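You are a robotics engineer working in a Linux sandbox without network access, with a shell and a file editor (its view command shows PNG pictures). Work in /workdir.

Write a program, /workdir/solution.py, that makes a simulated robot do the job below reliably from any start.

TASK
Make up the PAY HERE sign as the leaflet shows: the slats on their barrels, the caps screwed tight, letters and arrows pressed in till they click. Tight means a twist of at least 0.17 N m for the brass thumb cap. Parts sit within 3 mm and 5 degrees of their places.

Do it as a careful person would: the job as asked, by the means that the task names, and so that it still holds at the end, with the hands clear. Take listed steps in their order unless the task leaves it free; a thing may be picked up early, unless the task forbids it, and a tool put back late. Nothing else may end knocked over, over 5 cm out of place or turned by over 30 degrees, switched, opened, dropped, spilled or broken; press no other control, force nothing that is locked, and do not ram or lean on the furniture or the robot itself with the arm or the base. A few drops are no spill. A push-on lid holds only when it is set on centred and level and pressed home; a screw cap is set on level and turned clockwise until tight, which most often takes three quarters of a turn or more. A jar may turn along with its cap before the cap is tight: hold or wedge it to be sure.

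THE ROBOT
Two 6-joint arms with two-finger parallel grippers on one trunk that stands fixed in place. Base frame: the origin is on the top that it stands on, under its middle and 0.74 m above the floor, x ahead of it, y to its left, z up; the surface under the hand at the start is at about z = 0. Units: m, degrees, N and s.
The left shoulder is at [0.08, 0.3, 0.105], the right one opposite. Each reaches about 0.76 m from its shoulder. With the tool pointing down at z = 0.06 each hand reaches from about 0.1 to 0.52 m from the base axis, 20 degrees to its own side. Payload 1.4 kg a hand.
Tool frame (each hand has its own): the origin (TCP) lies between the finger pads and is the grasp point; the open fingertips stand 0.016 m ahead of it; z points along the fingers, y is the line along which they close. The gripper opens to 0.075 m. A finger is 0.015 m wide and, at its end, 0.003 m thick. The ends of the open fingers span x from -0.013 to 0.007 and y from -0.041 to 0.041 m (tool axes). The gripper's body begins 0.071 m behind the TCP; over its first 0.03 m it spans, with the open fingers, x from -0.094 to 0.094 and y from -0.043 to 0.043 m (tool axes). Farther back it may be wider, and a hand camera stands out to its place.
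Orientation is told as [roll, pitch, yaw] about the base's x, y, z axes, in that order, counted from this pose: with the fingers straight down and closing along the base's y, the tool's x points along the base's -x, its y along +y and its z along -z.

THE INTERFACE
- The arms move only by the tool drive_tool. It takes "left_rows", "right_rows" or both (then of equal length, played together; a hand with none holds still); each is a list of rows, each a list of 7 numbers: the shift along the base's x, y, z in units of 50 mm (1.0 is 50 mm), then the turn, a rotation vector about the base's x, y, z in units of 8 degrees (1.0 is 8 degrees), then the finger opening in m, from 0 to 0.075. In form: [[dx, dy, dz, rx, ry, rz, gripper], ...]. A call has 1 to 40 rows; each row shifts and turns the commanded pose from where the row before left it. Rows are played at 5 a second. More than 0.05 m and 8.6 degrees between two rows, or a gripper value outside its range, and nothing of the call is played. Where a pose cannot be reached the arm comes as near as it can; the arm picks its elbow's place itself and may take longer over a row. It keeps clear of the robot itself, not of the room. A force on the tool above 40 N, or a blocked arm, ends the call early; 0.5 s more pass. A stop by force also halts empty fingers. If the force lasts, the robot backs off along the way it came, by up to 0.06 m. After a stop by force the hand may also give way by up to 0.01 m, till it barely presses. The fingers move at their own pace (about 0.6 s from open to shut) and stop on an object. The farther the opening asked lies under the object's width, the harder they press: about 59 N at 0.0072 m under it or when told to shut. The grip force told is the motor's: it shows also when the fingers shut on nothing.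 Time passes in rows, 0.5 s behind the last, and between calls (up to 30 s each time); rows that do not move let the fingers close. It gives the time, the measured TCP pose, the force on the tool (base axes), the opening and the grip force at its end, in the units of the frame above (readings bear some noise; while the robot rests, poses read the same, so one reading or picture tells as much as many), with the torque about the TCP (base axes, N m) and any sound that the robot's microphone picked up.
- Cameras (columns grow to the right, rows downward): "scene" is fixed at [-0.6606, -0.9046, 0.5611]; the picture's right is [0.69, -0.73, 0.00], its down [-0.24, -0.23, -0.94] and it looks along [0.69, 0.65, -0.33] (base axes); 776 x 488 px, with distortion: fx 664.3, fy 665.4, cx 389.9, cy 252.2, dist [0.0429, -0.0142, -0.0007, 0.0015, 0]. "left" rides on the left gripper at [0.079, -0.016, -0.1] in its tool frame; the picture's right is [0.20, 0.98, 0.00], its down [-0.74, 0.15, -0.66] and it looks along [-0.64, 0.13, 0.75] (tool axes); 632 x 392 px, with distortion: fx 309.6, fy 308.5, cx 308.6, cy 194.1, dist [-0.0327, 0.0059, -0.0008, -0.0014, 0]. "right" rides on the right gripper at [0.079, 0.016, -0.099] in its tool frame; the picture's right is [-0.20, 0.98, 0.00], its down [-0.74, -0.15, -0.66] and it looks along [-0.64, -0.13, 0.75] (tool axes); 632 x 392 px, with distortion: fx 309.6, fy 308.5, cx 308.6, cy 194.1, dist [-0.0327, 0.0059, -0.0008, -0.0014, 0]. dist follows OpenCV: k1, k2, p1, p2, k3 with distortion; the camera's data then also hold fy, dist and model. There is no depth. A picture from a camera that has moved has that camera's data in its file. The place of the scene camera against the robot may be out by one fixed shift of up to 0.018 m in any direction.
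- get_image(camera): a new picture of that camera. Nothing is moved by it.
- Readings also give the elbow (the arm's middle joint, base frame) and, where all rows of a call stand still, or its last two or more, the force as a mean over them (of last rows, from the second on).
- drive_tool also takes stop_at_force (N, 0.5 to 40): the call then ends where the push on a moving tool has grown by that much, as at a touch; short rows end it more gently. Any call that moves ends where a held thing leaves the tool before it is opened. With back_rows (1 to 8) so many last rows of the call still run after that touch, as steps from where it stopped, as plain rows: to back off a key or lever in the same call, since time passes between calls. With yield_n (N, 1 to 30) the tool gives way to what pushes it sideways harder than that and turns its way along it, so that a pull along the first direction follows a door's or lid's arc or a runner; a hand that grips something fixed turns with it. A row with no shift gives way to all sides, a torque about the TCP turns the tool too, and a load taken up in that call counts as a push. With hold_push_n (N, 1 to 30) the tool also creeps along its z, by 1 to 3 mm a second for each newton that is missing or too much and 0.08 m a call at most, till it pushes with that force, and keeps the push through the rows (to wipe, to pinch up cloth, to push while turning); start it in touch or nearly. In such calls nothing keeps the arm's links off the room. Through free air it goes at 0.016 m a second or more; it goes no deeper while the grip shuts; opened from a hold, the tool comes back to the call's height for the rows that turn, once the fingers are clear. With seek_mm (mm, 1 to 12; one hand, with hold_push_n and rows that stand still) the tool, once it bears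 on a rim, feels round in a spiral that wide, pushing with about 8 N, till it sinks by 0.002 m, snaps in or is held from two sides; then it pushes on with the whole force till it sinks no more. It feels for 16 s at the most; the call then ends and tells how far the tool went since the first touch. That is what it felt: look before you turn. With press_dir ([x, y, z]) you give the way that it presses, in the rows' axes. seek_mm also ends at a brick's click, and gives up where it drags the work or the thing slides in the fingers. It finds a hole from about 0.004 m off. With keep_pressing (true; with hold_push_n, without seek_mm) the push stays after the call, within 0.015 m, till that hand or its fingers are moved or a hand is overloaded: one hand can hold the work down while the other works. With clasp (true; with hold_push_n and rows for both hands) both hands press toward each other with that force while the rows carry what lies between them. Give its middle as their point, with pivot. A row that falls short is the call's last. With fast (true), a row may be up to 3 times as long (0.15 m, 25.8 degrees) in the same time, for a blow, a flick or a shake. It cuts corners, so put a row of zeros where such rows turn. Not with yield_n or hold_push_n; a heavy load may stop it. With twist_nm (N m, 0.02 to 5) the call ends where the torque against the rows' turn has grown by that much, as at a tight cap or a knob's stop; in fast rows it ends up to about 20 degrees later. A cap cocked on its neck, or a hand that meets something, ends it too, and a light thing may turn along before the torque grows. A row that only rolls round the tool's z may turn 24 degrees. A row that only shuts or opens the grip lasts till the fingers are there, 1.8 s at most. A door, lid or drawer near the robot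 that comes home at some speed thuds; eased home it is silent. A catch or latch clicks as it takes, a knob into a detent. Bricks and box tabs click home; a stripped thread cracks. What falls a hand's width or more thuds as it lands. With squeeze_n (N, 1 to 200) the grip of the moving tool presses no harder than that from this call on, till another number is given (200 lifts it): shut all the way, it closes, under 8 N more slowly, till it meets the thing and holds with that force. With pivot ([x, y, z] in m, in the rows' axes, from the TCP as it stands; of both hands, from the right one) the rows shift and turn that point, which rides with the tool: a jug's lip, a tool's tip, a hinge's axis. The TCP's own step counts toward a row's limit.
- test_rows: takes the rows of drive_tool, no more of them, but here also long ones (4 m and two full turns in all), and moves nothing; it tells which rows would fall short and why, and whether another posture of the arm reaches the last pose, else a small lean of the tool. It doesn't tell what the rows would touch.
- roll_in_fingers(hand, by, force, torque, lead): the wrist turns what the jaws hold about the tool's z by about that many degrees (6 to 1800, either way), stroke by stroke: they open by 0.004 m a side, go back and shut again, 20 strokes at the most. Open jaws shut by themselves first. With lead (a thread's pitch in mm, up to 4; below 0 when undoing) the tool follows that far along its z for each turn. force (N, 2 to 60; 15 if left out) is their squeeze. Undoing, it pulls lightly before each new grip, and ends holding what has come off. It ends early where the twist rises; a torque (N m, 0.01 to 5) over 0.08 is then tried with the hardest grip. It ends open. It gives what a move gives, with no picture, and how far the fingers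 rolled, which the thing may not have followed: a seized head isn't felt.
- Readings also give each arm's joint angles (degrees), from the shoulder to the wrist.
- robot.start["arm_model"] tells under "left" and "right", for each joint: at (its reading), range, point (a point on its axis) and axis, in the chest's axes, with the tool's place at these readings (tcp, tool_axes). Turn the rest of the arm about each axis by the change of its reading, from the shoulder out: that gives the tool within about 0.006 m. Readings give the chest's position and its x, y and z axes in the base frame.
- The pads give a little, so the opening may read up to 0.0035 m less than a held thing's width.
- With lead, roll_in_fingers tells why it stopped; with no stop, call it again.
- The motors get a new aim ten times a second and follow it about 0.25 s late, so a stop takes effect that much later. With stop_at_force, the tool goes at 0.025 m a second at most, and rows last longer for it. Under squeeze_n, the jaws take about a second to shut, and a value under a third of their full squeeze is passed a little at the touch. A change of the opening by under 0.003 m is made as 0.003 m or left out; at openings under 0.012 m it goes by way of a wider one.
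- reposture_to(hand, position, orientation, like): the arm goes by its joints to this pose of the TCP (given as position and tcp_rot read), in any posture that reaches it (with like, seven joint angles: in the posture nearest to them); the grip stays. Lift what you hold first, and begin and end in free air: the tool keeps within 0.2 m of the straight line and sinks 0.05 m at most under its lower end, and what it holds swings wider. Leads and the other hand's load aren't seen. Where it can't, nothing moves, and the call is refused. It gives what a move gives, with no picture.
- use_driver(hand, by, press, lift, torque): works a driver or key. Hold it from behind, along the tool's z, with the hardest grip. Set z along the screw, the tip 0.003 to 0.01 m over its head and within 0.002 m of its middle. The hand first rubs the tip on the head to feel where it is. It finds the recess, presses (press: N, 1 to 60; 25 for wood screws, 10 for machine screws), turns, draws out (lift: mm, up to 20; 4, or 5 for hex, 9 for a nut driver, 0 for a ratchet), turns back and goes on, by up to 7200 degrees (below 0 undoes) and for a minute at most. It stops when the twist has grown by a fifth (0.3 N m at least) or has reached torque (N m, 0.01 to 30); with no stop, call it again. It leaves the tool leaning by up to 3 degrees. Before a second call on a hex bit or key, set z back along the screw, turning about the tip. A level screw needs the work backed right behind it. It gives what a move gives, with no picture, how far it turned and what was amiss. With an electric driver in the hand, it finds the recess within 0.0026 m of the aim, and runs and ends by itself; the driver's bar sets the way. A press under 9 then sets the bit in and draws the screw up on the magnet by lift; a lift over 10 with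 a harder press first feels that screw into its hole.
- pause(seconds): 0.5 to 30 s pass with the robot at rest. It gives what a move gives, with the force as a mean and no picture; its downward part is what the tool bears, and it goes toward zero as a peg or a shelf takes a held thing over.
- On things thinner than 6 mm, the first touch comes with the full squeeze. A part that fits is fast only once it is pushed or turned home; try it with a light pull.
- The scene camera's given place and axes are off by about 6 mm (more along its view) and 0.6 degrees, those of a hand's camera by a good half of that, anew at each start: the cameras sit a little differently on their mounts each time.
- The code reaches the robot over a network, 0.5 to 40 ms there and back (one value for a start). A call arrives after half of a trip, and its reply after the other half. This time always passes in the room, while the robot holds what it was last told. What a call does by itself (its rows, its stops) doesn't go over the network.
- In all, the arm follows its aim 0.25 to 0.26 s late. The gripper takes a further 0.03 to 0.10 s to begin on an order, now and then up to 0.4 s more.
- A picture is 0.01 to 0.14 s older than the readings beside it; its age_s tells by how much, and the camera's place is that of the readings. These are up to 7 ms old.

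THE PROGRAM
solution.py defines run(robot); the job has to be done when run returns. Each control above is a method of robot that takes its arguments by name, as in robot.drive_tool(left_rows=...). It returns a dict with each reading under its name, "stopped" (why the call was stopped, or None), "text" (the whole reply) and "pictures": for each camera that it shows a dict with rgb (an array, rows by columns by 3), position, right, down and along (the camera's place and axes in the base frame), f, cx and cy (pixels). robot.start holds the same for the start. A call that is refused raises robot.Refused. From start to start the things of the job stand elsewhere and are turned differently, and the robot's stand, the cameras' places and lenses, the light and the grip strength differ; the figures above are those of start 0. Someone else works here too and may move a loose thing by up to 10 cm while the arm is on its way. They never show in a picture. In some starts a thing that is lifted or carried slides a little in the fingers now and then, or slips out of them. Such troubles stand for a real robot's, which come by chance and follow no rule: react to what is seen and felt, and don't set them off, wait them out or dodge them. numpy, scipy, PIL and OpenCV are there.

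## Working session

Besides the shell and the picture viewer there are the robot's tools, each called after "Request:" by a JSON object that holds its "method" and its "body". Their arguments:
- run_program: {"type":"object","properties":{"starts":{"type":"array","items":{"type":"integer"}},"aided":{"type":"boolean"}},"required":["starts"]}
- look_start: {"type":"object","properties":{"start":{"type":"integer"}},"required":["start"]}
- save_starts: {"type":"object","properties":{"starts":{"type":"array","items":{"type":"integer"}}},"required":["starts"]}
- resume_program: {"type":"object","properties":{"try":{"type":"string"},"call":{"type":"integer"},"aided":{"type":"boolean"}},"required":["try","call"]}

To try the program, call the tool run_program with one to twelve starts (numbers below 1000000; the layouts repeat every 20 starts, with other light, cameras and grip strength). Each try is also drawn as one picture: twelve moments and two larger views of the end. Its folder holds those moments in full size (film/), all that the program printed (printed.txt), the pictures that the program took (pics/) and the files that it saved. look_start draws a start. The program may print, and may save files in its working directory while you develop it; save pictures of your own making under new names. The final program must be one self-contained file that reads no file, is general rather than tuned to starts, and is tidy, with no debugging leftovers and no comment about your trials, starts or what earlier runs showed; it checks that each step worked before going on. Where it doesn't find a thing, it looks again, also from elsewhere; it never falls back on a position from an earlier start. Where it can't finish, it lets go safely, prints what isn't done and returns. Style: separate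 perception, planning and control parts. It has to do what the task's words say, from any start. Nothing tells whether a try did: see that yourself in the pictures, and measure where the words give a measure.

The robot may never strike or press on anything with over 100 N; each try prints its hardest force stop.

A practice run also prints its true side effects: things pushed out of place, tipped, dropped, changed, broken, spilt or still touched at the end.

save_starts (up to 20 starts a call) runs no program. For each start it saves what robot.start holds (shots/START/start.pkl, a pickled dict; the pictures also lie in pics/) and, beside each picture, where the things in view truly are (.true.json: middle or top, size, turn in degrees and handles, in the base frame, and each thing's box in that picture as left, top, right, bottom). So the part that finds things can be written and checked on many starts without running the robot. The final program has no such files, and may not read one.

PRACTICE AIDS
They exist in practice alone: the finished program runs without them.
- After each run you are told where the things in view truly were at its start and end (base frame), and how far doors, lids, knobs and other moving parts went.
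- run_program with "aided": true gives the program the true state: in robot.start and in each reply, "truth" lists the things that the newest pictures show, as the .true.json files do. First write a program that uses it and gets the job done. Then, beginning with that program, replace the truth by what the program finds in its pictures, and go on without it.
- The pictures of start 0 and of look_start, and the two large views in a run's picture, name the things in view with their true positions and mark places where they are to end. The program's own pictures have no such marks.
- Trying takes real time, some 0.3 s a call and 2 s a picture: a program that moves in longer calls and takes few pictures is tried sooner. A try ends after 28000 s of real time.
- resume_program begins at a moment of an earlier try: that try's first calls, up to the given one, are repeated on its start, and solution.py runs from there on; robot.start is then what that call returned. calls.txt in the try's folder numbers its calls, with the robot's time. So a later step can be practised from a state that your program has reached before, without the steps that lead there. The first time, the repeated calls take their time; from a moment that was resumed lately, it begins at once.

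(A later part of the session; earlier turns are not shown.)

```bash
cd /workdir; ls; wc -l src/*; cat src/10_geometry.py src/20_parts.py
```

```text
build.py
dev
mk.py
pics
runs
shots
solution.py
src
start0
tmp
tools_montage.py
   151 src/10_geometry.py
   118 src/20_parts.py
    79 src/30_arm.py
   363 src/40_tracking.py
   134 src/45_estimator.py
   355 src/50_finding.py
   378 src/55_world.py
   341 src/60_planning.py
   141 src/70_arms.py
   202 src/80_skills.py
   207 src/85_fitting.py
    79 src/90_job.py
  2548 total
import contextlib
import functools
import itertools
from collections import Counter
from dataclasses import dataclass, replace

import cv2
import numpy as np
from scipy.spatial import ConvexHull, cKDTree
from scipy.spatial.transform import Rotation

# =====================================================================
# Geometry
# =====================================================================

MM = 0.001
DEG = np.pi / 180
DOWN = np.diag([-1.0, 1.0, -1.0])   # tool axes with the fingers straight down


def about(axis, angle):
    """The rotation about the x, y or z axis (0, 1 or 2), for an angle or an array of them."""
    i, j = (axis + 1) % 3, (axis + 2) % 3
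    R = np.zeros(np.shape(angle) + (3, 3))
    R[..., axis, axis] = 1
    R[..., i, i] = R[..., j, j] = np.cos(angle)
    R[..., j, i] = np.sin(angle)
    R[..., i, j] = -R[..., j, i]
    return R


rx, ry, rz = (functools.partial(about, axis) for axis in range(3))


def pose(rotation=None, position=(0, 0, 0)):
    rotation = np.eye(3) if rotation is None else rotation
    T = np.zeros(rotation.shape[:-2] + (4, 4))
    T[..., :3, :3], T[..., :3, 3], T[..., 3, 3] = rotation, position, 1
    return T


def flat(x, y, z, yaw=0.0):
    return pose(rz(yaw), (x, y, z))


def inv(T):
    return pose(T[:3, :3].T, -T[:3, :3].T @ T[:3, 3])


def apply(T, points):
    """Points carried by a pose; with an array of poses, one cloud for each."""
    shift = T[:3, 3] if T.ndim == 2 else T[..., None, :3, 3]
    return np.asarray(points) @ np.swapaxes(T[..., :3, :3], -1, -2) + shift


def moved(T, shift):
    return pose(T[..., :3, :3], T[..., :3, 3] + shift)


def raised(T, height):
    """The pose T, or an array of them, lifted by a height or an array of heights."""
    return pose(T[..., :3, :3] + np.zeros(np.shape(height) + (1, 1)), T[..., :3, 3] + np.multiply.outer(height, (0, 0, 1)))


def turn(vector):
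    return cv2.Rodrigues(np.asarray(vector, float))[0]


def turn_vector(rotation):
    return Rotation.from_matrix(rotation).as_rotvec()


def step(v):
    """The pose change for a 6-vector of shift and rotation."""
    return pose(turn(v[3:]), v[:3])


def difference(A, B):
    """The 6-vector that leads from pose A to pose B, in A's axes."""
    T = inv(A) @ B
    return np.r_[T[:3, 3], turn_vector(T[:3, :3])]


def blend(A, B, share):
    return A @ step(difference(A, B) * share)


def skew(v):
    return np.array([[0, -v[2], v[1]], [v[2], 0, -v[0]], [-v[1], v[0], 0]])


def adjoint(T):
    """Carries a small pose change from T's own axes to those T is given in."""
    A = np.zeros((6, 6))
    A[:3, :3] = A[3:, 3:] = T[:3, :3]
    A[:3, 3:] = skew(T[:3, 3]) @ T[:3, :3]
    return A


def norm(v):
    return np.linalg.norm(v, axis=-1)


def wrap(angle):
    return (angle + np.pi) % (2 * np.pi) - np.pi


def yaw_of(T):
    return np.arctan2(T[1, 0] - T[0, 1], T[0, 0] + T[1, 1])


def tilt_of(T):
    return np.arccos(np.clip(T[2, 2], -1, 1))


def gap(A, B):
    """The level distance between two poses."""
    return float(np.hypot(*(A[:2, 3] - B[:2, 3])))


def to_line(points, start, end):
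    """The distance of points from a stretch of line."""
    way, offset = np.subtract(end, start), points - start
    share = np.clip(np.sum(offset * way, axis=-1) / np.sum(way * way, axis=-1), 0, 1)
    return norm(offset - share[..., None] * way)


def to_box(points, middle, half):
    """The distance of points from an upright box; negative inside."""
    beyond = np.abs(points - middle) - half
    return norm(np.maximum(beyond, 0)) + np.minimum(beyond.max(axis=-1), 0)


def spread(shift, height, tilt, yaw):
    """Standard deviations of a pose, from millimetres and degrees."""
    return np.array([shift * MM, shift * MM, height * MM, tilt * DEG, tilt * DEG, yaw * DEG])


def circle(radius, count, centre=(0, 0)):
    a = np.arange(count) * 2 * np.pi / count
    return np.c_[np.cos(a), np.sin(a)] * radius + centre


def rectangle(length, width):
    return np.array([(-1, -1), (1, -1), (1, 1), (-1, 1)]) * (length / 2, width / 2)


def at_height(points, z):
    return np.c_[points, np.full(len(points), z)]


# =====================================================================
# The parts and the plan of the sign (the leaflet)
#
# Every part has its origin in the middle of its top face, with x to the
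# right and y to the top of the finished sign.
# =====================================================================

PLATE_SIZE = (0.330, 0.170, 0.018)
SLAT_SIZE = (0.300, 0.056, 0.012)
STUD_X, STUD_Y, STUD_LENGTH, STUD_RADIUS = 0.136, 0.038, 0.040, 0.0038
BARREL_RADIUS, BARREL_HEIGHT, BORE_RADIUS = 0.010, 0.020, 0.0044
CAP_RADIUS, CAP_HEIGHT = 0.0125, 0.0145
LETTER_BODY, PEG_LENGTH, PEG_RADIUS, PEG_HOLE_RADIUS, END_HOLE_RADIUS = 0.012, 0.008, 0.002, 0.0023, 0.0043
PEGBOARD_HEIGHT, BOX_HEIGHT, LEAFLET_WIDTH, LEAFLET_LEAN = 0.012, 0.07, 0.42, 15 * DEG
LETTER_PITCH, LETTER_ROUNDING, PLATE_ROUNDING = 0.048, 0.0005, 0.002
SLAT_TOP = BARREL_HEIGHT + SLAT_SIZE[2]   # above the plate
ROWS = {"oak": ("arrow", "P", "A", "Y", "arrow"), "walnut": ("H", "E", "R", "E")}
ROW_Y = {"oak": STUD_Y, "walnut": -STUD_Y}
STUDS = [(x, y) for y in (STUD_Y, -STUD_Y) for x in (-STUD_X, STUD_X)]

# Outlines in mm, anticlockwise round the material; then the two pegs.
OUTLINES = {
    "arrow": [[(0, -22), (17.1, -1.4), (6.2, -1.4), (6.2, 22), (-6.2, 22), (-6.2, -1.4), (-17.1, -1.4)]],
    "P": [[(-16, -22), (-5.6, -22), (-5.6, -5.3), (2, -5.3), (7.3, -4.4), (11.9, -1.6), (15, 3), (16, 8.4),
           (15, 13.7), (11.9, 18.3), (7.3, 21.1), (2, 22), (-16, 22)],
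          [(-5.6, 3.7), (-5.6, 13), (2, 13), (5.3, 11.7), (6.6, 8.4), (5.3, 5), (2, 3.7)]],
    "A": [[(-19.2, -22), (-8.4, -22), (-6, -13.3), (6, -13.3), (8.4, -22), (19.2, -22), (5.8, 22), (-5.8, 22)],
          [(-3.5, -5.3), (0, 6.1), (3.5, -5.3)]],
    "Y": [[(-5.15, -22), (5.15, -22), (5.15, -3.1), (18.55, 22), (7.4, 22), (0, 8.9), (-7.4, 22), (-18.55, 22),
           (-5.15, -3.1)]],
    "H": [[(-16.3, -22), (-5.9, -22), (-5.9, -4.5), (5.9, -4.5), (5.9, -22), (16.3, -22), (16.3, 22), (5.9, 22),
           (5.9, 4.5), (-5.9, 4.5), (-5.9, 22), (-16.3, 22)]],
    "E": [[(-14.4, -22), (14.4, -22), (14.4, -13), (-4, -13), (-4, -4.5), (11.4, -4.5), (11.4, 4.5), (-4, 4.5),
           (-4, 13), (14.4, 13), (14.4, 22), (-14.4, 22)]],
    "R": [[(-16.8, -22), (-6.4, -22), (-6.4, -5), (-2.6, -5), (5.4, -22), (16.8, -22), (7.7, -3.3), (11.6, -0.8),
           (14.4, 3.3), (15.4, 8.5), (14.4, 13.7), (11.3, 18.3), (6.7, 21.1), (1.4, 22), (-16.8, 22)],
          [(-6.4, 4), (-6.4, 13), (1.4, 13), (4.7, 11.7), (6, 8.5), (4.7, 5.3), (1.4, 4)]],
}
PEGS = {
    "arrow": [(0, 15), (0, -10)], "P": [(1.1, 17.5), (-10.9, -16)], "A": [(0, 14), (12, -16)],
    "Y": [(9.6, 16), (0, -16)], "H": [(-11, 15), (11, -15)], "E": [(6.8, 17.5), (-9.2, -16)],
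    "R": [(-11.5, 16), (8.7, -16.4)],
}
OUTLINES = {kind: [np.array(ring) * MM for ring in rings] for kind, rings in OUTLINES.items()}
PEGS = {kind: np.array(pegs) * MM for kind, pegs in PEGS.items()}
LETTERS = tuple(OUTLINES)
BRASS = ("barrel", "cap")
SLATS = tuple(ROWS)
LEANING = ("A", "Y")   # these two always tip over their pegs on a bare top
HEIGHT = {"plate": PLATE_SIZE[2], "barrel": BARREL_HEIGHT, "cap": CAP_HEIGHT,
          **dict.fromkeys(SLATS, SLAT_SIZE[2]), **dict.fromkeys(LETTERS, LETTER_BODY + PEG_LENGTH)}
LEAD_IN = {"barrel": STUD_LENGTH, "cap": STUD_LENGTH - SLAT_TOP, **dict.fromkeys(SLATS, STUD_LENGTH - BARREL_HEIGHT),
           **dict.fromkeys(LETTERS, PEG_LENGTH)}   # from the first touch to the seat
THREAD_PITCH, THREAD_LENGTH = 0.00125, 0.005


def letter_x(slat, index):
    return (index - (len(ROWS[slat]) - 1) / 2) * LETTER_PITCH


def peg_holes(slat):
    return np.vstack([PEGS[kind] + (letter_x(slat, i), 0) for i, kind in enumerate(ROWS[slat])])


def footprint(kind):
    if kind in LETTERS:
        return OUTLINES[kind][0]
    if kind in BRASS:
        return circle(BARREL_RADIUS if kind == "barrel" else CAP_RADIUS, 16)
    return rectangle(*(PLATE_SIZE if kind == "plate" else SLAT_SIZE)[:2])


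def corners(kind):
    """Points whose hull holds the part's body."""
    depth = LETTER_BODY if kind in LETTERS else HEIGHT[kind]
    return np.vstack([at_height(footprint(kind), 0), at_height(footprint(kind), -depth)])


@functools.lru_cache(maxsize=None)
def middle_of(kind):
    """The centre of mass."""
    outer, *holes = (cv2.moments(np.float32(ring / MM)) for ring in OUTLINES.get(kind, [footprint(kind)]))
    area, x, y = (outer[m] - sum(hole[m] for hole in holes) for m in ("m00", "m10", "m01"))
    return np.array([x / area * MM, y / area * MM, corners(kind)[:, 2].mean()])


def extremes(kind):
    """Points whose hull holds the whole part."""
    return np.vstack([corners(kind)] + [at_height(circle(PEG_RADIUS, 8, peg), -HEIGHT[kind]) for peg in PEGS.get(kind, ())])


def laid(kind, down):
    """The pose in which a part touches a top at the height 0 with this direction of its own downward."""
    axis = np.cross(down, (0, 0, -1)) + (0, 1e-9, 0)
    R = turn(axis / norm(axis) * np.arctan2(norm(axis), -down[2]))
    return pose(R, (*-R[:2] @ middle_of(kind), -np.min(extremes(kind) @ R[2])))


def steadiness(kind, T):
    """By what angle a part that is laid in the pose T can be tipped before it falls over."""
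    points = apply(T, extremes(kind))
    support = cv2.convexHull(np.float32(points[points[:, 2] < 0.0002, :2] / MM))
    return np.arctan2(cv2.pointPolygonTest(support, (0, 0), True) * MM, apply(T, middle_of(kind))[2])


@functools.lru_cache(maxsize=None)
def stances(kind):
    """The poses in which a part can rest on a level top, from the most upright one on."""
    faces = np.unique(ConvexHull(extremes(kind)).equations[:, :3].round(4), axis=0)
    poses = [laid(kind, down) for down in faces[np.argsort(faces[:, 2], kind="stable")]]
    return [T for T in poses if steadiness(kind, T) > (0 if tilt_of(T) < 45 * DEG else 4 * DEG)]


def overturn(T):
    """0 for a part that is upright or leans, 1 for one on its side and 2 for one that is upside down."""
    return round(tilt_of(T) / (90 * DEG))
```

```bash
cd /workdir; cat src/40_tracking.py src/45_estimator.py
```

```text
# =====================================================================
# Perception: pictures, and fitting a model's edges to them
# =====================================================================

# Colour mixes that grow as an edge is crossed from the inside out; ANY takes every change.
RED_FALLS, RED_RISES, BLUE_FALLS = (-1, 0, 0), (1, 0, 0), (0, 0, -1)
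REDNESS_FALLS, YELLOW_FALLS, ANY = (-0.7, 0.7, 0), (-0.5, -0.2, 0.7), (0, 0, 0)
LIGHT_RISES, LIGHT_FALLS = (0.33, 0.33, 0.33), (-0.33, -0.33, -0.33)
HIDDEN = 9.0


@dataclass
class Edges:
    """Points on a model's edges, with the edge's direction, its outside and its colour change."""
    points: np.ndarray
    along: np.ndarray
    outward: np.ndarray
    mix: np.ndarray

    def __len__(self):
        return len(self.points)

    def __getitem__(self, keep):
        return Edges(self.points[keep], self.along[keep], self.outward[keep], self.mix[keep])

    def mixed(self, mix):
        return Edges(self.points, self.along, self.outward, np.broadcast_to(mix, self.points.shape))

    def placed(self, T):
        return Edges(apply(T, self.points), self.along @ T[:3, :3].T, self.outward @ T[:3, :3].T, self.mix)

    def facing(self, eye):
        """Which points have their side face turned to the eye."""
        sight = eye - self.points
        return np.sum(sight * self.outward, axis=1) / norm(sight)

    @staticmethod
    def join(parts):
        return Edges(*(np.vstack([getattr(p, name) for p in parts]) for name in ("points", "along", "outward", "mix")))


def line_edges(start, end, outward, spacing, mix, margin=0.0012):
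    length = norm(end - start)
    margin = min(margin, length / 2)
    count = max(1, int((length - 2 * margin) / spacing + 1))
    along = (end - start) / length
    points = start + along * (margin + (np.arange(count)[:, None] + 0.5) / count * (length - 2 * margin))
    return Edges(points, *(np.tile(v, (count, 1)).astype(float) for v in (along, outward, mix)))


def ring_edges(ring, z, spacing, mix, margin=0.0012):
    ring = at_height(ring, z)
    return Edges.join([line_edges(a, b, np.cross(b - a, (0, 0, 1)) / norm(b - a), spacing, mix, margin)
                       for a, b in zip(ring, np.roll(ring, -1, axis=0))])


def circle_edges(centre, z, radius, count, mix):
    outward = at_height(circle(1.0, count), 0)
    return Edges(outward * radius + (*centre, z), np.cross((0, 0, 1), outward), outward, np.tile(mix, (count, 1)))


def cylinder_sides(centre, top, bottom, radius, eye, mix):
    sight = eye[:2] - centre
    spread_angle = np.arccos(min(1.0, radius / max(norm(sight), 1e-6)))
    sides = []
    for sign in (-1, 1):
        outward = rz(np.arctan2(sight[1], sight[0]) + sign * spread_angle)[:, 0]
        sides.append(line_edges(outward * radius + (*centre, top), outward * radius + (*centre, bottom),
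                                outward, 0.002, mix))
    return Edges.join(sides)


LETTER_EDGES = {kind: Edges.join([ring_edges(ring, 0, 0.0022, BLUE_FALLS) for ring in rings])
                for kind, rings in OUTLINES.items()}
SLAT_RIM = ring_edges(footprint("oak"), 0, 0.008, ANY, 0.003)
SLAT_HOLES = {slat: Edges.join([circle_edges(c, 0, PEG_HOLE_RADIUS, 8, RED_RISES) for c in peg_holes(slat)]
                               + [circle_edges((x, 0), 0, END_HOLE_RADIUS, 14, RED_RISES) for x in (-STUD_X, STUD_X)])
              for slat in SLATS}
PLATE_RIM = ring_edges(footprint("plate"), 0, 0.006, RED_RISES, 0.004)
TOP_MARKS = [np.array([(-5.3, 71.8), (5.3, 71.8), (0, 82.8)]) * MM + (x, 0) for x in (-0.0196, 0.0196)]
PLATE_MARKS = Edges.join([ring_edges(mark, 0, 0.002, RED_FALLS, 0.002) for mark in TOP_MARKS])


@functools.lru_cache(maxsize=None)
def letter_mask(kind):
    mask = np.zeros((120, 120), np.uint8)
    return cv2.fillPoly(mask, [np.round(ring[:, ::-1] * 2000 + 60).astype(np.int32) for ring in OUTLINES[kind]], 1)


def rounded_edges(rim, z, inward, eye, radius=LETTER_ROUNDING):
    """Where the rounded edge at the height z shows as an outline; inward is the way along z into the body."""
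    sight = eye - rim.points - (0, 0, z)
    angle = np.arctan2(np.abs(np.sum(sight * rim.outward, axis=1)), sight[:, 2])[:, None]
    shift = (np.cos(angle) - 1) * rim.outward + (1 - np.sin(angle)) * np.array([0, 0, inward])
    return replace(rim, points=rim.points + (0, 0, z) + radius * shift)


def outline_edges(kind, eye):
    """The edges by which a part stands out from whatever lies behind it, as in the fingers."""
    if kind not in LETTERS:
        edges = model_edges(kind, eye)
        return edges.mixed(ANY) if kind in BRASS else edges
    rim = LETTER_EDGES[kind].mixed(REDNESS_FALLS if kind == "arrow" else ANY)
    side_pixels = rim.facing(eye) * LETTER_BODY * 310 / norm(eye)
    top, foot = rounded_edges(rim, 0, -1, eye), rounded_edges(rim, -LETTER_BODY, 1, eye)
    sight = (eye - foot.points)[:, :2] / (eye[2] + LETTER_BODY)
    way = (foot.points + rim.outward * 0.0012)[:, :2] + sight * np.linspace(0.2, 1.1, 5)[:, None, None] * LETTER_BODY
    cells = np.clip(np.round(way * 2000 + 60).astype(int), 0, 119)
    free = ~letter_mask(kind)[cells[..., 0], cells[..., 1]].any(axis=0)
    return Edges.join([top[side_pixels < 0.3], foot[free & (side_pixels > 3)]])


def model_edges(kind, eye):
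    """The edges of a part that show from the point eye, given in the part's axes."""
    if kind == "arrow":
        rim = LETTER_EDGES[kind]
        facing = rim.facing(eye)
        foot = Edges(rim.points - (0, 0, LETTER_BODY), rim.along, rim.outward, rim.mix)
        return Edges.join([rim[facing < -0.02].mixed(REDNESS_FALLS), rim[facing > 0.15].mixed(RED_FALLS),
                           foot[facing > 0.15].mixed(REDNESS_FALLS)])
    if kind in LETTERS:
        return LETTER_EDGES[kind]
    if kind in BRASS:
        radius, bevel = (BARREL_RADIUS, 0) if kind == "barrel" else (CAP_RADIUS, 0.0006)
        rim = circle_edges((0, 0), -bevel, radius - bevel / 2, 36, YELLOW_FALLS)
        foot = circle_edges((0, 0), bevel / 2 - HEIGHT[kind], radius, 36, YELLOW_FALLS)
        parts = [rim[rim.facing(eye) < 0], foot[foot.facing(eye) > 0.05],
                 cylinder_sides(np.zeros(2), -bevel, -HEIGHT[kind], radius, eye, YELLOW_FALLS)]
        if kind == "barrel":
            parts += [circle_edges((0, 0), 0, BORE_RADIUS, 20, RED_RISES), rim[rim.facing(eye) > 0.15].mixed(RED_FALLS)]
        return Edges.join(parts)
    if kind in SLATS:
        facing = SLAT_RIM.facing(eye)
        against_top = YELLOW_FALLS if kind == "oak" else ANY
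        return Edges.join([SLAT_HOLES[kind], SLAT_RIM[facing < -0.01].mixed(against_top),
                           SLAT_RIM[facing > 0.45].mixed(RED_FALLS)])
    facing = PLATE_RIM.facing(eye)
    top, foot = (rounded_edges(PLATE_RIM, z, inward, eye, PLATE_ROUNDING) for z, inward in ((0, -1), (-HEIGHT[kind], 1)))
    studs = [circle_edges(stud, STUD_LENGTH, STUD_RADIUS - 0.0009, 12, BLUE_FALLS)
             for stud in STUDS if norm(eye - (*stud, STUD_LENGTH)) < 0.22]
    return Edges.join([top[facing < -0.01], foot[facing > 0.05], PLATE_RIM[facing > 0.45].mixed((0, -1, 0)), PLATE_MARKS]
                      + studs)


def finger_edges(eye, opening):
    """The outline of both fingers, in the tool's axes."""
    parts = []
    for side in (-1, 1):
        outer = finger_points(FINGER_OUTER, side, opening)
        pad_shows = (eye[1] - side * opening / 2) * side < 0
        inner = finger_points(FINGER_BACK if pad_shows else FINGER_FRONT, side, opening)
        parts += [line_edges(a, b, (0, side, 0), 0.002, LIGHT_RISES, 0.002) for a, b in zip(outer[:2], outer[1:3])]
        if opening > 0.008:
            parts += [line_edges(a, b, (0, -side, 0), 0.003, LIGHT_RISES, 0.003) for a, b in zip(inner, inner[1:])]
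        tip = finger_points([(FINGER_OUTER[0] + FINGER_FRONT[0]) / 2] * 3, side, opening)
        parts.append(Edges(tip, *(np.tile(v, (3, 1)) for v in ((0, 1.0, 0), (0, 0, 1.0), LIGHT_RISES))))
    edges = Edges.join(parts)
    return edges[edges.points[:, 2] > -0.045]


class View:
    """A hand camera's picture, with the arm's readings at that moment."""

    def __init__(self, hand, picture, opening, lag=0.0):
        self.hand, self.opening, self.lag = hand, opening, lag
        self.rgb = np.asarray(picture["rgb"], np.uint8)
        self.focal = np.array([picture["f"], picture.get("fy", picture["f"])])
        self.centre = np.array([picture["cx"], picture["cy"]])
        self.dist = np.array(picture.get("dist", np.zeros(5)), float)
        axes = Rotation.from_matrix(np.c_[picture["right"], picture["down"], picture["along"]]).as_matrix()
        self.camera = pose(axes, picture["position"])   # as read; replaced by the estimate
        self.q = inverse(hand, self.camera @ inv(CAMERA_MOUNT[hand]))
        self.mount = CAMERA_MOUNT[hand]
        self.white = np.full(3, 150.0, np.float32)   # the table's colour

    def colours(self, blur):
        """The picture with the table's colour as 1."""
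        return cv2.GaussianBlur(self.rgb / self.white, (0, 0), blur)

    @functools.lru_cache(maxsize=2)
    def slopes(self):
        smooth = self.colours(0.8) * 150
        return [cv2.Sobel(smooth, cv2.CV_32F, 1 - k, k, scale=1 / 8) for k in (0, 1)]

    @property
    def tool(self):
        return self.camera @ inv(self.mount)

    def project(self, points):
        """Pixels for points in the camera's axes; those far outside the picture stay outside."""
        depth = np.maximum(points[..., 2], 0.005)
        x, y = points[..., 0] / depth, points[..., 1] / depth
        k1, k2, p1, p2 = self.dist[:4]
        r2 = np.minimum(x * x + y * y, 3.0)
        radial = 1 + k1 * r2 + k2 * r2 * r2
        xc, yc = np.clip(x, -2, 2), np.clip(y, -2, 2)
        u = x * radial + 2 * p1 * xc * yc + p2 * (r2 + 2 * xc * xc)
        v = y * radial + p1 * (r2 + 2 * yc * yc) + 2 * p2 * xc * yc
        return np.stack([u, v], axis=-1) * self.focal + self.centre

    def pixels(self, points):
        return self.project(apply(inv(self.camera), points))

    def ground(self, pixels, z):
        """The points at the height z that lie behind these pixels."""
        K = np.array([[self.focal[0], 0, self.centre[0]], [0, self.focal[1], self.centre[1]], [0, 0, 1]])
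        plane = cv2.undistortPoints(np.asarray(pixels, float).reshape(-1, 1, 2), K, self.dist)[:, 0]
        rays = at_height(plane, 1) @ self.camera[:3, :3].T
        return self.camera[:3, 3] + rays * ((z - self.camera[2, 3]) / np.minimum(rays[:, 2], -0.05))[:, None]

    @staticmethod
    def sample(image, pixels, method=cv2.INTER_LINEAR, outside=0.0):
        """The image's values at an array of pixels."""
        grid = pixels.reshape(-1, 2).astype(np.float32)
        count = len(grid)
        grid = np.vstack([grid, np.zeros((1024 - count % 1024, 2), np.float32)]).reshape(-1, 1024, 2)
        values = cv2.remap(image, grid, None, method, borderValue=outside)
        return values.reshape(-1, *image.shape[2:])[:count].reshape(pixels.shape[:-1] + image.shape[2:])

    def shows(self, cover, inside):
        """Which of these points, given in the camera's axes, nothing hides."""
        height = inside @ self.camera[2, :3] + self.camera[2, 3]
        over = self.sample(cover, self.project(inside), cv2.INTER_NEAREST, HIDDEN)
        return (over < height + 0.002) & (inside[..., 2] > 0.02)

    def change(self, pixels, normals, mix):
        """How fast the colour mix grows along the normals."""
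        slope = sum(self.sample(image, pixels) * normals[..., k:k + 1] for k, image in enumerate(self.slopes()))
        return np.where(np.any(mix, axis=-1), np.sum(slope * mix, axis=-1), 0.5 * norm(slope))

    def blot(self, cover, inside, height, grow):
        if inside[:, 2].min() > 0.01:
            hull = cv2.convexHull(np.clip(self.project(inside), -3000, 3000).round().astype(np.int32))
            cv2.fillConvexPoly(cover, hull, height)
            cv2.polylines(cover, [hull], True, height, 2 * grow + 1)

    def cover(self, bodies=(), grow=3):
        """For each pixel, the height of what stands in front: the gripper or one of these clouds of points."""
        cover = np.full(self.rgb.shape[:2], HIDDEN, np.float32)
        cover[3:-3, 3:-3] = -1
        for body in sorted(bodies, key=lambda points: points[:, 2].max()):
            self.blot(cover, apply(inv(self.camera), body), float(body[:, 2].max()), grow)
        cover[:3] = cover[-3:] = cover[:, :3] = cover[:, -3:] = HIDDEN
        tip = np.vstack([FINGER_OUTER[:2], FINGER_FRONT[:2], FINGER_BACK[:2]])
        root = np.vstack([FINGER_OUTER[1:], FINGER_FRONT[1:], FINGER_BACK[1:]])
        half = max(0.048, self.opening / 2 + 0.026)
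        rack = [(x, y, z) for x in (0.0, 0.009) for y in (-half, half) for z in (-0.060, -0.09)]
        for piece in [finger_points(piece, side, self.opening) for piece in (tip, root) for side in (-1, 1)] + [rack]:
            self.blot(cover, apply(inv(self.mount), piece), HIDDEN, grow)
        return cover

    def trace(self, edges, X):
        """The pixels of a model's edges and their outward normals, for its pose X in the camera."""
        pixels = self.project(apply(X, edges.points))
        along = self.project(apply(X, edges.points + edges.along * 1e-4)) - pixels
        outward = self.project(apply(X, edges.points + edges.outward * 1e-4)) - pixels
        normals = along[:, ::-1] * (1, -1) / np.maximum(norm(along), 1e-9)[:, None]
        return pixels, normals * np.where(np.sum(normals * outward, axis=1) < 0, -1, 1)[:, None]


@dataclass
class Fit:
    """A model's pose in the camera; the picture alone says weight @ change + misfit = 0."""
    X: np.ndarray
    weight: np.ndarray
    misfit: np.ndarray
    shown: float            # share of the edge points that are visible
    met: np.ndarray         # for each of those, whether the picture has an edge there
    crosswise: np.ndarray   # the same, for the edges that run across the model's x
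    scatter: float          # pixels
    strain: float           # how much picture and prior disagree

    @property
    def found(self):
        return float(self.met.mean())

    @property
    def soundness(self):
        """As found; but long edges alone meet a picture anywhere along their length, so the others count apart."""
        return min(self.found, (self.crosswise.sum() + 8) / (len(self.crosswise) + 8))

    def weakened(self, factor):
        return replace(self, weight=self.weight / factor, misfit=self.misfit / factor)


def edge_search(view, pixels, normals, mix, reach):
    """Offsets along the normals to the nearest clear edges, and their strengths."""
    offsets = np.arange(-reach - 0.5, reach + 0.6, 0.5)
    lines = pixels[:, None] + normals[:, None] * offsets[:, None]
    aside = normals[:, None, ::-1] * (1, -1)
    slope = sum(view.change(lines + k * aside, normals[:, None], mix[:, None]) for k in (-1, 0, 1)) / 3
    before, here, after = slope[:, :-2], slope[:, 1:-1], slope[:, 2:]
    merit = np.where((here >= before) & (here > after), np.sqrt(np.maximum(here, 0)), 0)
    best = np.argmax(merit * np.exp(-0.5 * (offsets[1:-1] / reach) ** 2), axis=1)
    rows = np.arange(len(best))
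    last = len(offsets) - 1
    low, peak, high = (slope[rows, np.clip(best + k, 0, last)] for k in (-1, 1, 3))
    fine = np.clip(0.5 * (low - high) / np.minimum(low - 2 * peak + high, -1e-6), -0.5, 0.5)
    return offsets[best + 1] + fine, merit[rows, best] ** 2


def fit_edges(view, edges_from, start, sigma, cover, reaches=(6, 3, 2, 1.5), prior=None):
    """Fits a model to the picture from the pose start; prior and sigma say what is known without it."""
    X, prior = start, start if prior is None else prior
    belief = np.diag(1 / sigma) if np.ndim(sigma) == 1 else np.linalg.cholesky(np.linalg.inv(sigma)).T
    belief = np.block([[belief, np.zeros((6, 1))], [np.zeros((1, 6)), 1 / 0.2]])
    for reach in reaches:
        edges = edges_from(inv(X)[:3, 3])
        pixels, normals = view.trace(edges, X)
        seen = view.shows(cover, apply(X, edges.points))
        if seen.sum() < 10:
            return None
        edges, pixels, normals = edges[seen], pixels[seen], normals[seen]
        offset, strength = edge_search(view, pixels, normals, edges.mix, reach)
        clear = np.clip((strength - 0.8) / 2.5, 0, 1)
        target = pixels + normals * offset[:, None]
        noise = 0.25 * np.sqrt(max(1.0, clear.sum() / 40))
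        bloom = 0.0
        for width in (reach, max(0.5 * reach, 0.9), max(0.35 * reach, 0.8)):
            inside = apply(X, edges.points)
            residual = np.sum(normals * (view.project(inside) - target), axis=1) + bloom
            pull = normals * view.focal / inside[:, 2:]
            pull = np.c_[pull, -np.sum(pull * inside[:, :2], axis=1) / inside[:, 2]] @ X[:3, :3]
            w = np.sqrt(clear) * np.clip(1 - (residual / (1.5 * width)) ** 2, 0, 1) / noise
            J = np.c_[pull, np.cross(edges.points, pull), np.ones(len(w))] * w[:, None]
            off = np.r_[difference(prior, X), bloom]
            change = -np.linalg.solve(J.T @ J + belief.T @ belief, J.T @ (residual * w) + belief.T @ belief @ off)
            X, bloom = X @ step(change[:6]), bloom + change[6]
    residual = residual + (J @ change) / np.maximum(w, 1e-9)
    rows = np.vstack([np.c_[J[:, 6], J[:, :6], residual * w], np.r_[belief[6, 6], np.zeros(6), belief[6, 6] * bloom]])
    reduced = np.linalg.qr(rows, mode="r")[1:7, 1:]
    met = (clear > 0.2) & (np.abs(residual) < 0.9)
    scatter = float(np.sqrt(np.mean(residual[met] ** 2))) if met.any() else 9.0
    strain = float(np.sum(reduced[:, 6] ** 2) + np.sum((belief[:6, :6] @ difference(prior, X)) ** 2))
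    return Fit(X, reduced[:, :6], reduced[:, 6], float(seen.mean()), met, met[np.abs(edges.outward[:, 0]) > 0.5], scatter, strain)


def best_match(view, edges_from, candidates, cover, soft=5.0):
    """The candidate pose (in the camera) whose edges meet the picture's best, and its score from 0 to 1."""
    candidates = np.asarray(candidates)
    edges = edges_from(inv(candidates[len(candidates) // 2])[:3, 3])
    edges = edges[::max(1, len(edges) // 70)]
    turns, shifts = candidates[:, :3, :3].transpose(0, 2, 1), candidates[:, None, :3, 3]
    pixels, along, outward = (view.project(p @ turns + shifts) for p in (
        edges.points, edges.points + edges.along * 1e-4, edges.points + edges.outward * 1e-4))
    normals = (along - pixels)[..., ::-1] * (1, -1)
    normals /= np.maximum(norm(normals), 1e-9)[..., None]
    normals *= np.sign(np.sum(normals * (outward - pixels), axis=-1))[..., None]
    seen = view.shows(cover, edges.points @ turns + shifts)
    merit = np.clip(np.tanh(view.change(pixels, normals, edges.mix) / soft), -0.3, 1)
    score = np.sum(merit * seen, axis=1) / np.maximum(seen.sum(axis=1), max(8, 0.7 * seen.sum(axis=1).max()))
    return candidates[np.argmax(score)], float(score.max())


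def jiggled(T, shift, pace, yaws=(0.0,)):
    """Poses on a grid round T, shifted in its own plane and turned about its own z."""
    steps = np.arange(-round(shift / pace), round(shift / pace) + 1) * pace
    turned = np.array([T @ pose(rz(yaw)) for yaw in yaws])
    poses = np.repeat(turned[None], len(steps) ** 2, axis=0)
    poses[:, :, :3, 3] += (np.array(list(itertools.product(steps, steps))) @ T[:3, :2].T)[:, None]
    return poses.reshape(-1, 4, 4)


# =====================================================================
# Perception: where the hands, the plate and the slats truly are
#
# The readings come from the motors and are off by some degrees. A Kalman
# filter learns each arm's errors from pictures of the plate and the slats.
# =====================================================================

OFFSETS, PLAY, SAG, MOUNT, STAND, DRIFT = slice(0, 6), 6, slice(7, 10), slice(10, 16), slice(16, 22), slice(22, 28)
ARM_SPREAD = np.r_[np.array([0.6, 0.7, 0.5, 2.5, 1.5, 2.2, 0.06, 0.2, 0.1, 0.3]) * DEG, spread(1.8, 3.6, 0.35, 0.35),
                   np.array([10, 3, 2.5]) * MM, np.array([0.4, 1.0, 0.1]) * DEG, spread(0.5, 0.5, 0.15, 0.15)]
USUAL_PLAY = 0.12 * DEG
LANDMARKS = ("plate",) + SLATS


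class Estimator:
    def __init__(self):
        size = len(ARM_SPREAD)
        self.errors = {hand: np.zeros(size) for hand in HANDS}
        self.poses = {}
        self.place = {hand: slice(i * size, (i + 1) * size) for i, hand in enumerate(HANDS)}
        self.place.update({name: slice(2 * size + 6 * i, 2 * size + 6 * i + 6) for i, name in enumerate(LANDMARKS)})
        self.P = np.diag(np.r_[ARM_SPREAD, ARM_SPREAD, np.zeros(6 * len(LANDMARKS))] ** 2)
        self.last_q = {}

    @staticmethod
    def _joint_errors(q, lag, errors):
        result = np.zeros(q.shape) + errors[OFFSETS]
        result[..., 0] -= (USUAL_PLAY + errors[PLAY]) * lag
        result[..., 1:4] += errors[SAG] * (np.sin(np.cumsum(q[..., 1:4], axis=-1) - (0, ELBOW_BEND, 0)) - (0, 1, 0))
        return result

    @staticmethod
    def _stand(hand, errors):
        return pose(None, BASE[hand]) @ step(errors[STAND]) @ pose(None, -BASE[hand])

    def tool(self, hand, q, lag, errors=None):
        """The true pose of the tool at the joint readings q."""
        errors = self.errors[hand] if errors is None else errors
        return self._stand(hand, errors) @ forward(hand, q + self._joint_errors(q, lag, errors)) @ step(errors[DRIFT])

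    def joints(self, hand, T, lag=0.0):
        """The joint readings at which the tool truly has the pose T, or an array of poses."""
        errors = self.errors[hand]
        q = inverse(hand, inv(self._stand(hand, errors)) @ T @ inv(step(errors[DRIFT])), 8 * DEG)
        return q - self._joint_errors(q - errors[OFFSETS], lag, errors)

    def limits(self, hand):
        """The least and the greatest joint readings; a joint that reads too little meets its stop sooner."""
        offsets = self.errors[hand][OFFSETS]
        return np.maximum(JOINT_LOW, JOINT_LOW + 1 * DEG - offsets), np.minimum(JOINT_HIGH, JOINT_HIGH - 1 * DEG - offsets)

    def mount(self, hand, errors=None):
        return CAMERA_MOUNT[hand] @ step((self.errors[hand] if errors is None else errors)[MOUNT])

    def camera(self, view, errors=None):
        return self.tool(view.hand, view.q, view.lag, errors) @ self.mount(view.hand, errors)

    def refresh(self, view):
        view.camera, view.mount = self.camera(view), self.mount(view.hand)

    def admit(self, view):
        """Takes up a new picture: what the model leaves unexplained fades with the way gone."""
        way = norm(view.q - self.last_q.get(view.hand, view.q))
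        self.last_q[view.hand] = view.q
        kept = 0.85 * np.exp(-way / (25 * DEG))
        drift = np.arange(len(self.P))[self.place[view.hand]][DRIFT]
        self.errors[view.hand][DRIFT] *= kept
        self.P[drift] *= kept
        self.P[:, drift] *= kept
        self.P[drift, drift] += (1 - kept ** 2) * ARM_SPREAD[DRIFT] ** 2
        self.refresh(view)

    def put(self, name, T, sigma):
        """Sets a landmark anew."""
        self.poses[name] = T
        self.P[self.place[name]] = self.P[:, self.place[name]] = 0
        self.loosen([name], sigma)

    def loosen(self, names, sigma):
        """Allows for these landmarks having moved, all as one."""
        share = np.zeros((len(self.P), 6))
        for name in names:
            share[self.place[name]] = adjoint(inv(self.poses[name]) @ self.poses[names[0]]) * sigma
        self.P += share @ share.T

    def unsettle(self, hand, sigma):
        """Allows for the hand being further off than the model of its errors explains."""
        drift = np.arange(len(self.P))[self.place[hand]][DRIFT]
        self.P[drift, drift] += sigma ** 2

    def _predict(self, view, name):
        """A landmark's pose in the camera (the fingers', for name None) and its derivative by the state."""
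        H = np.zeros((6, len(self.P)))
        arm = H[:, self.place[view.hand]]
        if name is None:
            X = inv(self.mount(view.hand))
            arm[:, MOUNT] = -adjoint(inv(X))
            return X, H
        camera = self.camera(view)
        X = inv(camera) @ self.poses[name]
        for k, nudge in enumerate(np.eye(len(ARM_SPREAD)) * 1e-6):
            D = inv(camera) @ self.camera(view, self.errors[view.hand] + nudge)
            arm[:, k] = np.array([*D[:3, 3], D[2, 1], D[0, 2], D[1, 0]]) / 1e-6
        H = -adjoint(inv(X)) @ H
        H[:, self.place[name]] = np.eye(6)
        return X, H

    def expect(self, view, name):
        """The expected pose in the camera, with its covariance."""
        X, H = self._predict(view, name)
        return X, H @ self.P @ H.T + np.eye(6) * 1e-10

    def surprise(self, view, name, fit):
        X, covariance = self.expect(view, name)
        miss = fit.weight @ difference(fit.X, X) + fit.misfit
        return float(miss @ np.linalg.solve(fit.weight @ covariance @ fit.weight.T + np.eye(6), miss))

    def observe(self, view, name, fit):
        taken = np.zeros(len(self.P))
        for _ in range(2):
            X, H = self._predict(view, name)
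            H = fit.weight @ H
            gain = self.P @ H.T @ np.linalg.inv(H @ self.P @ H.T + np.eye(6))
            change = gain @ (H @ taken - fit.weight @ difference(fit.X, X) - fit.misfit) - taken
            taken += change
            for hand in HANDS:
                self.errors[hand] += change[self.place[hand]]
            for mark in self.poses:
                self.poses[mark] = self.poses[mark] @ step(change[self.place[mark]])
        rest = np.eye(len(self.P)) - gain @ H
        self.P = rest @ self.P @ rest.T + gain @ gain.T
        self.refresh(view)
```

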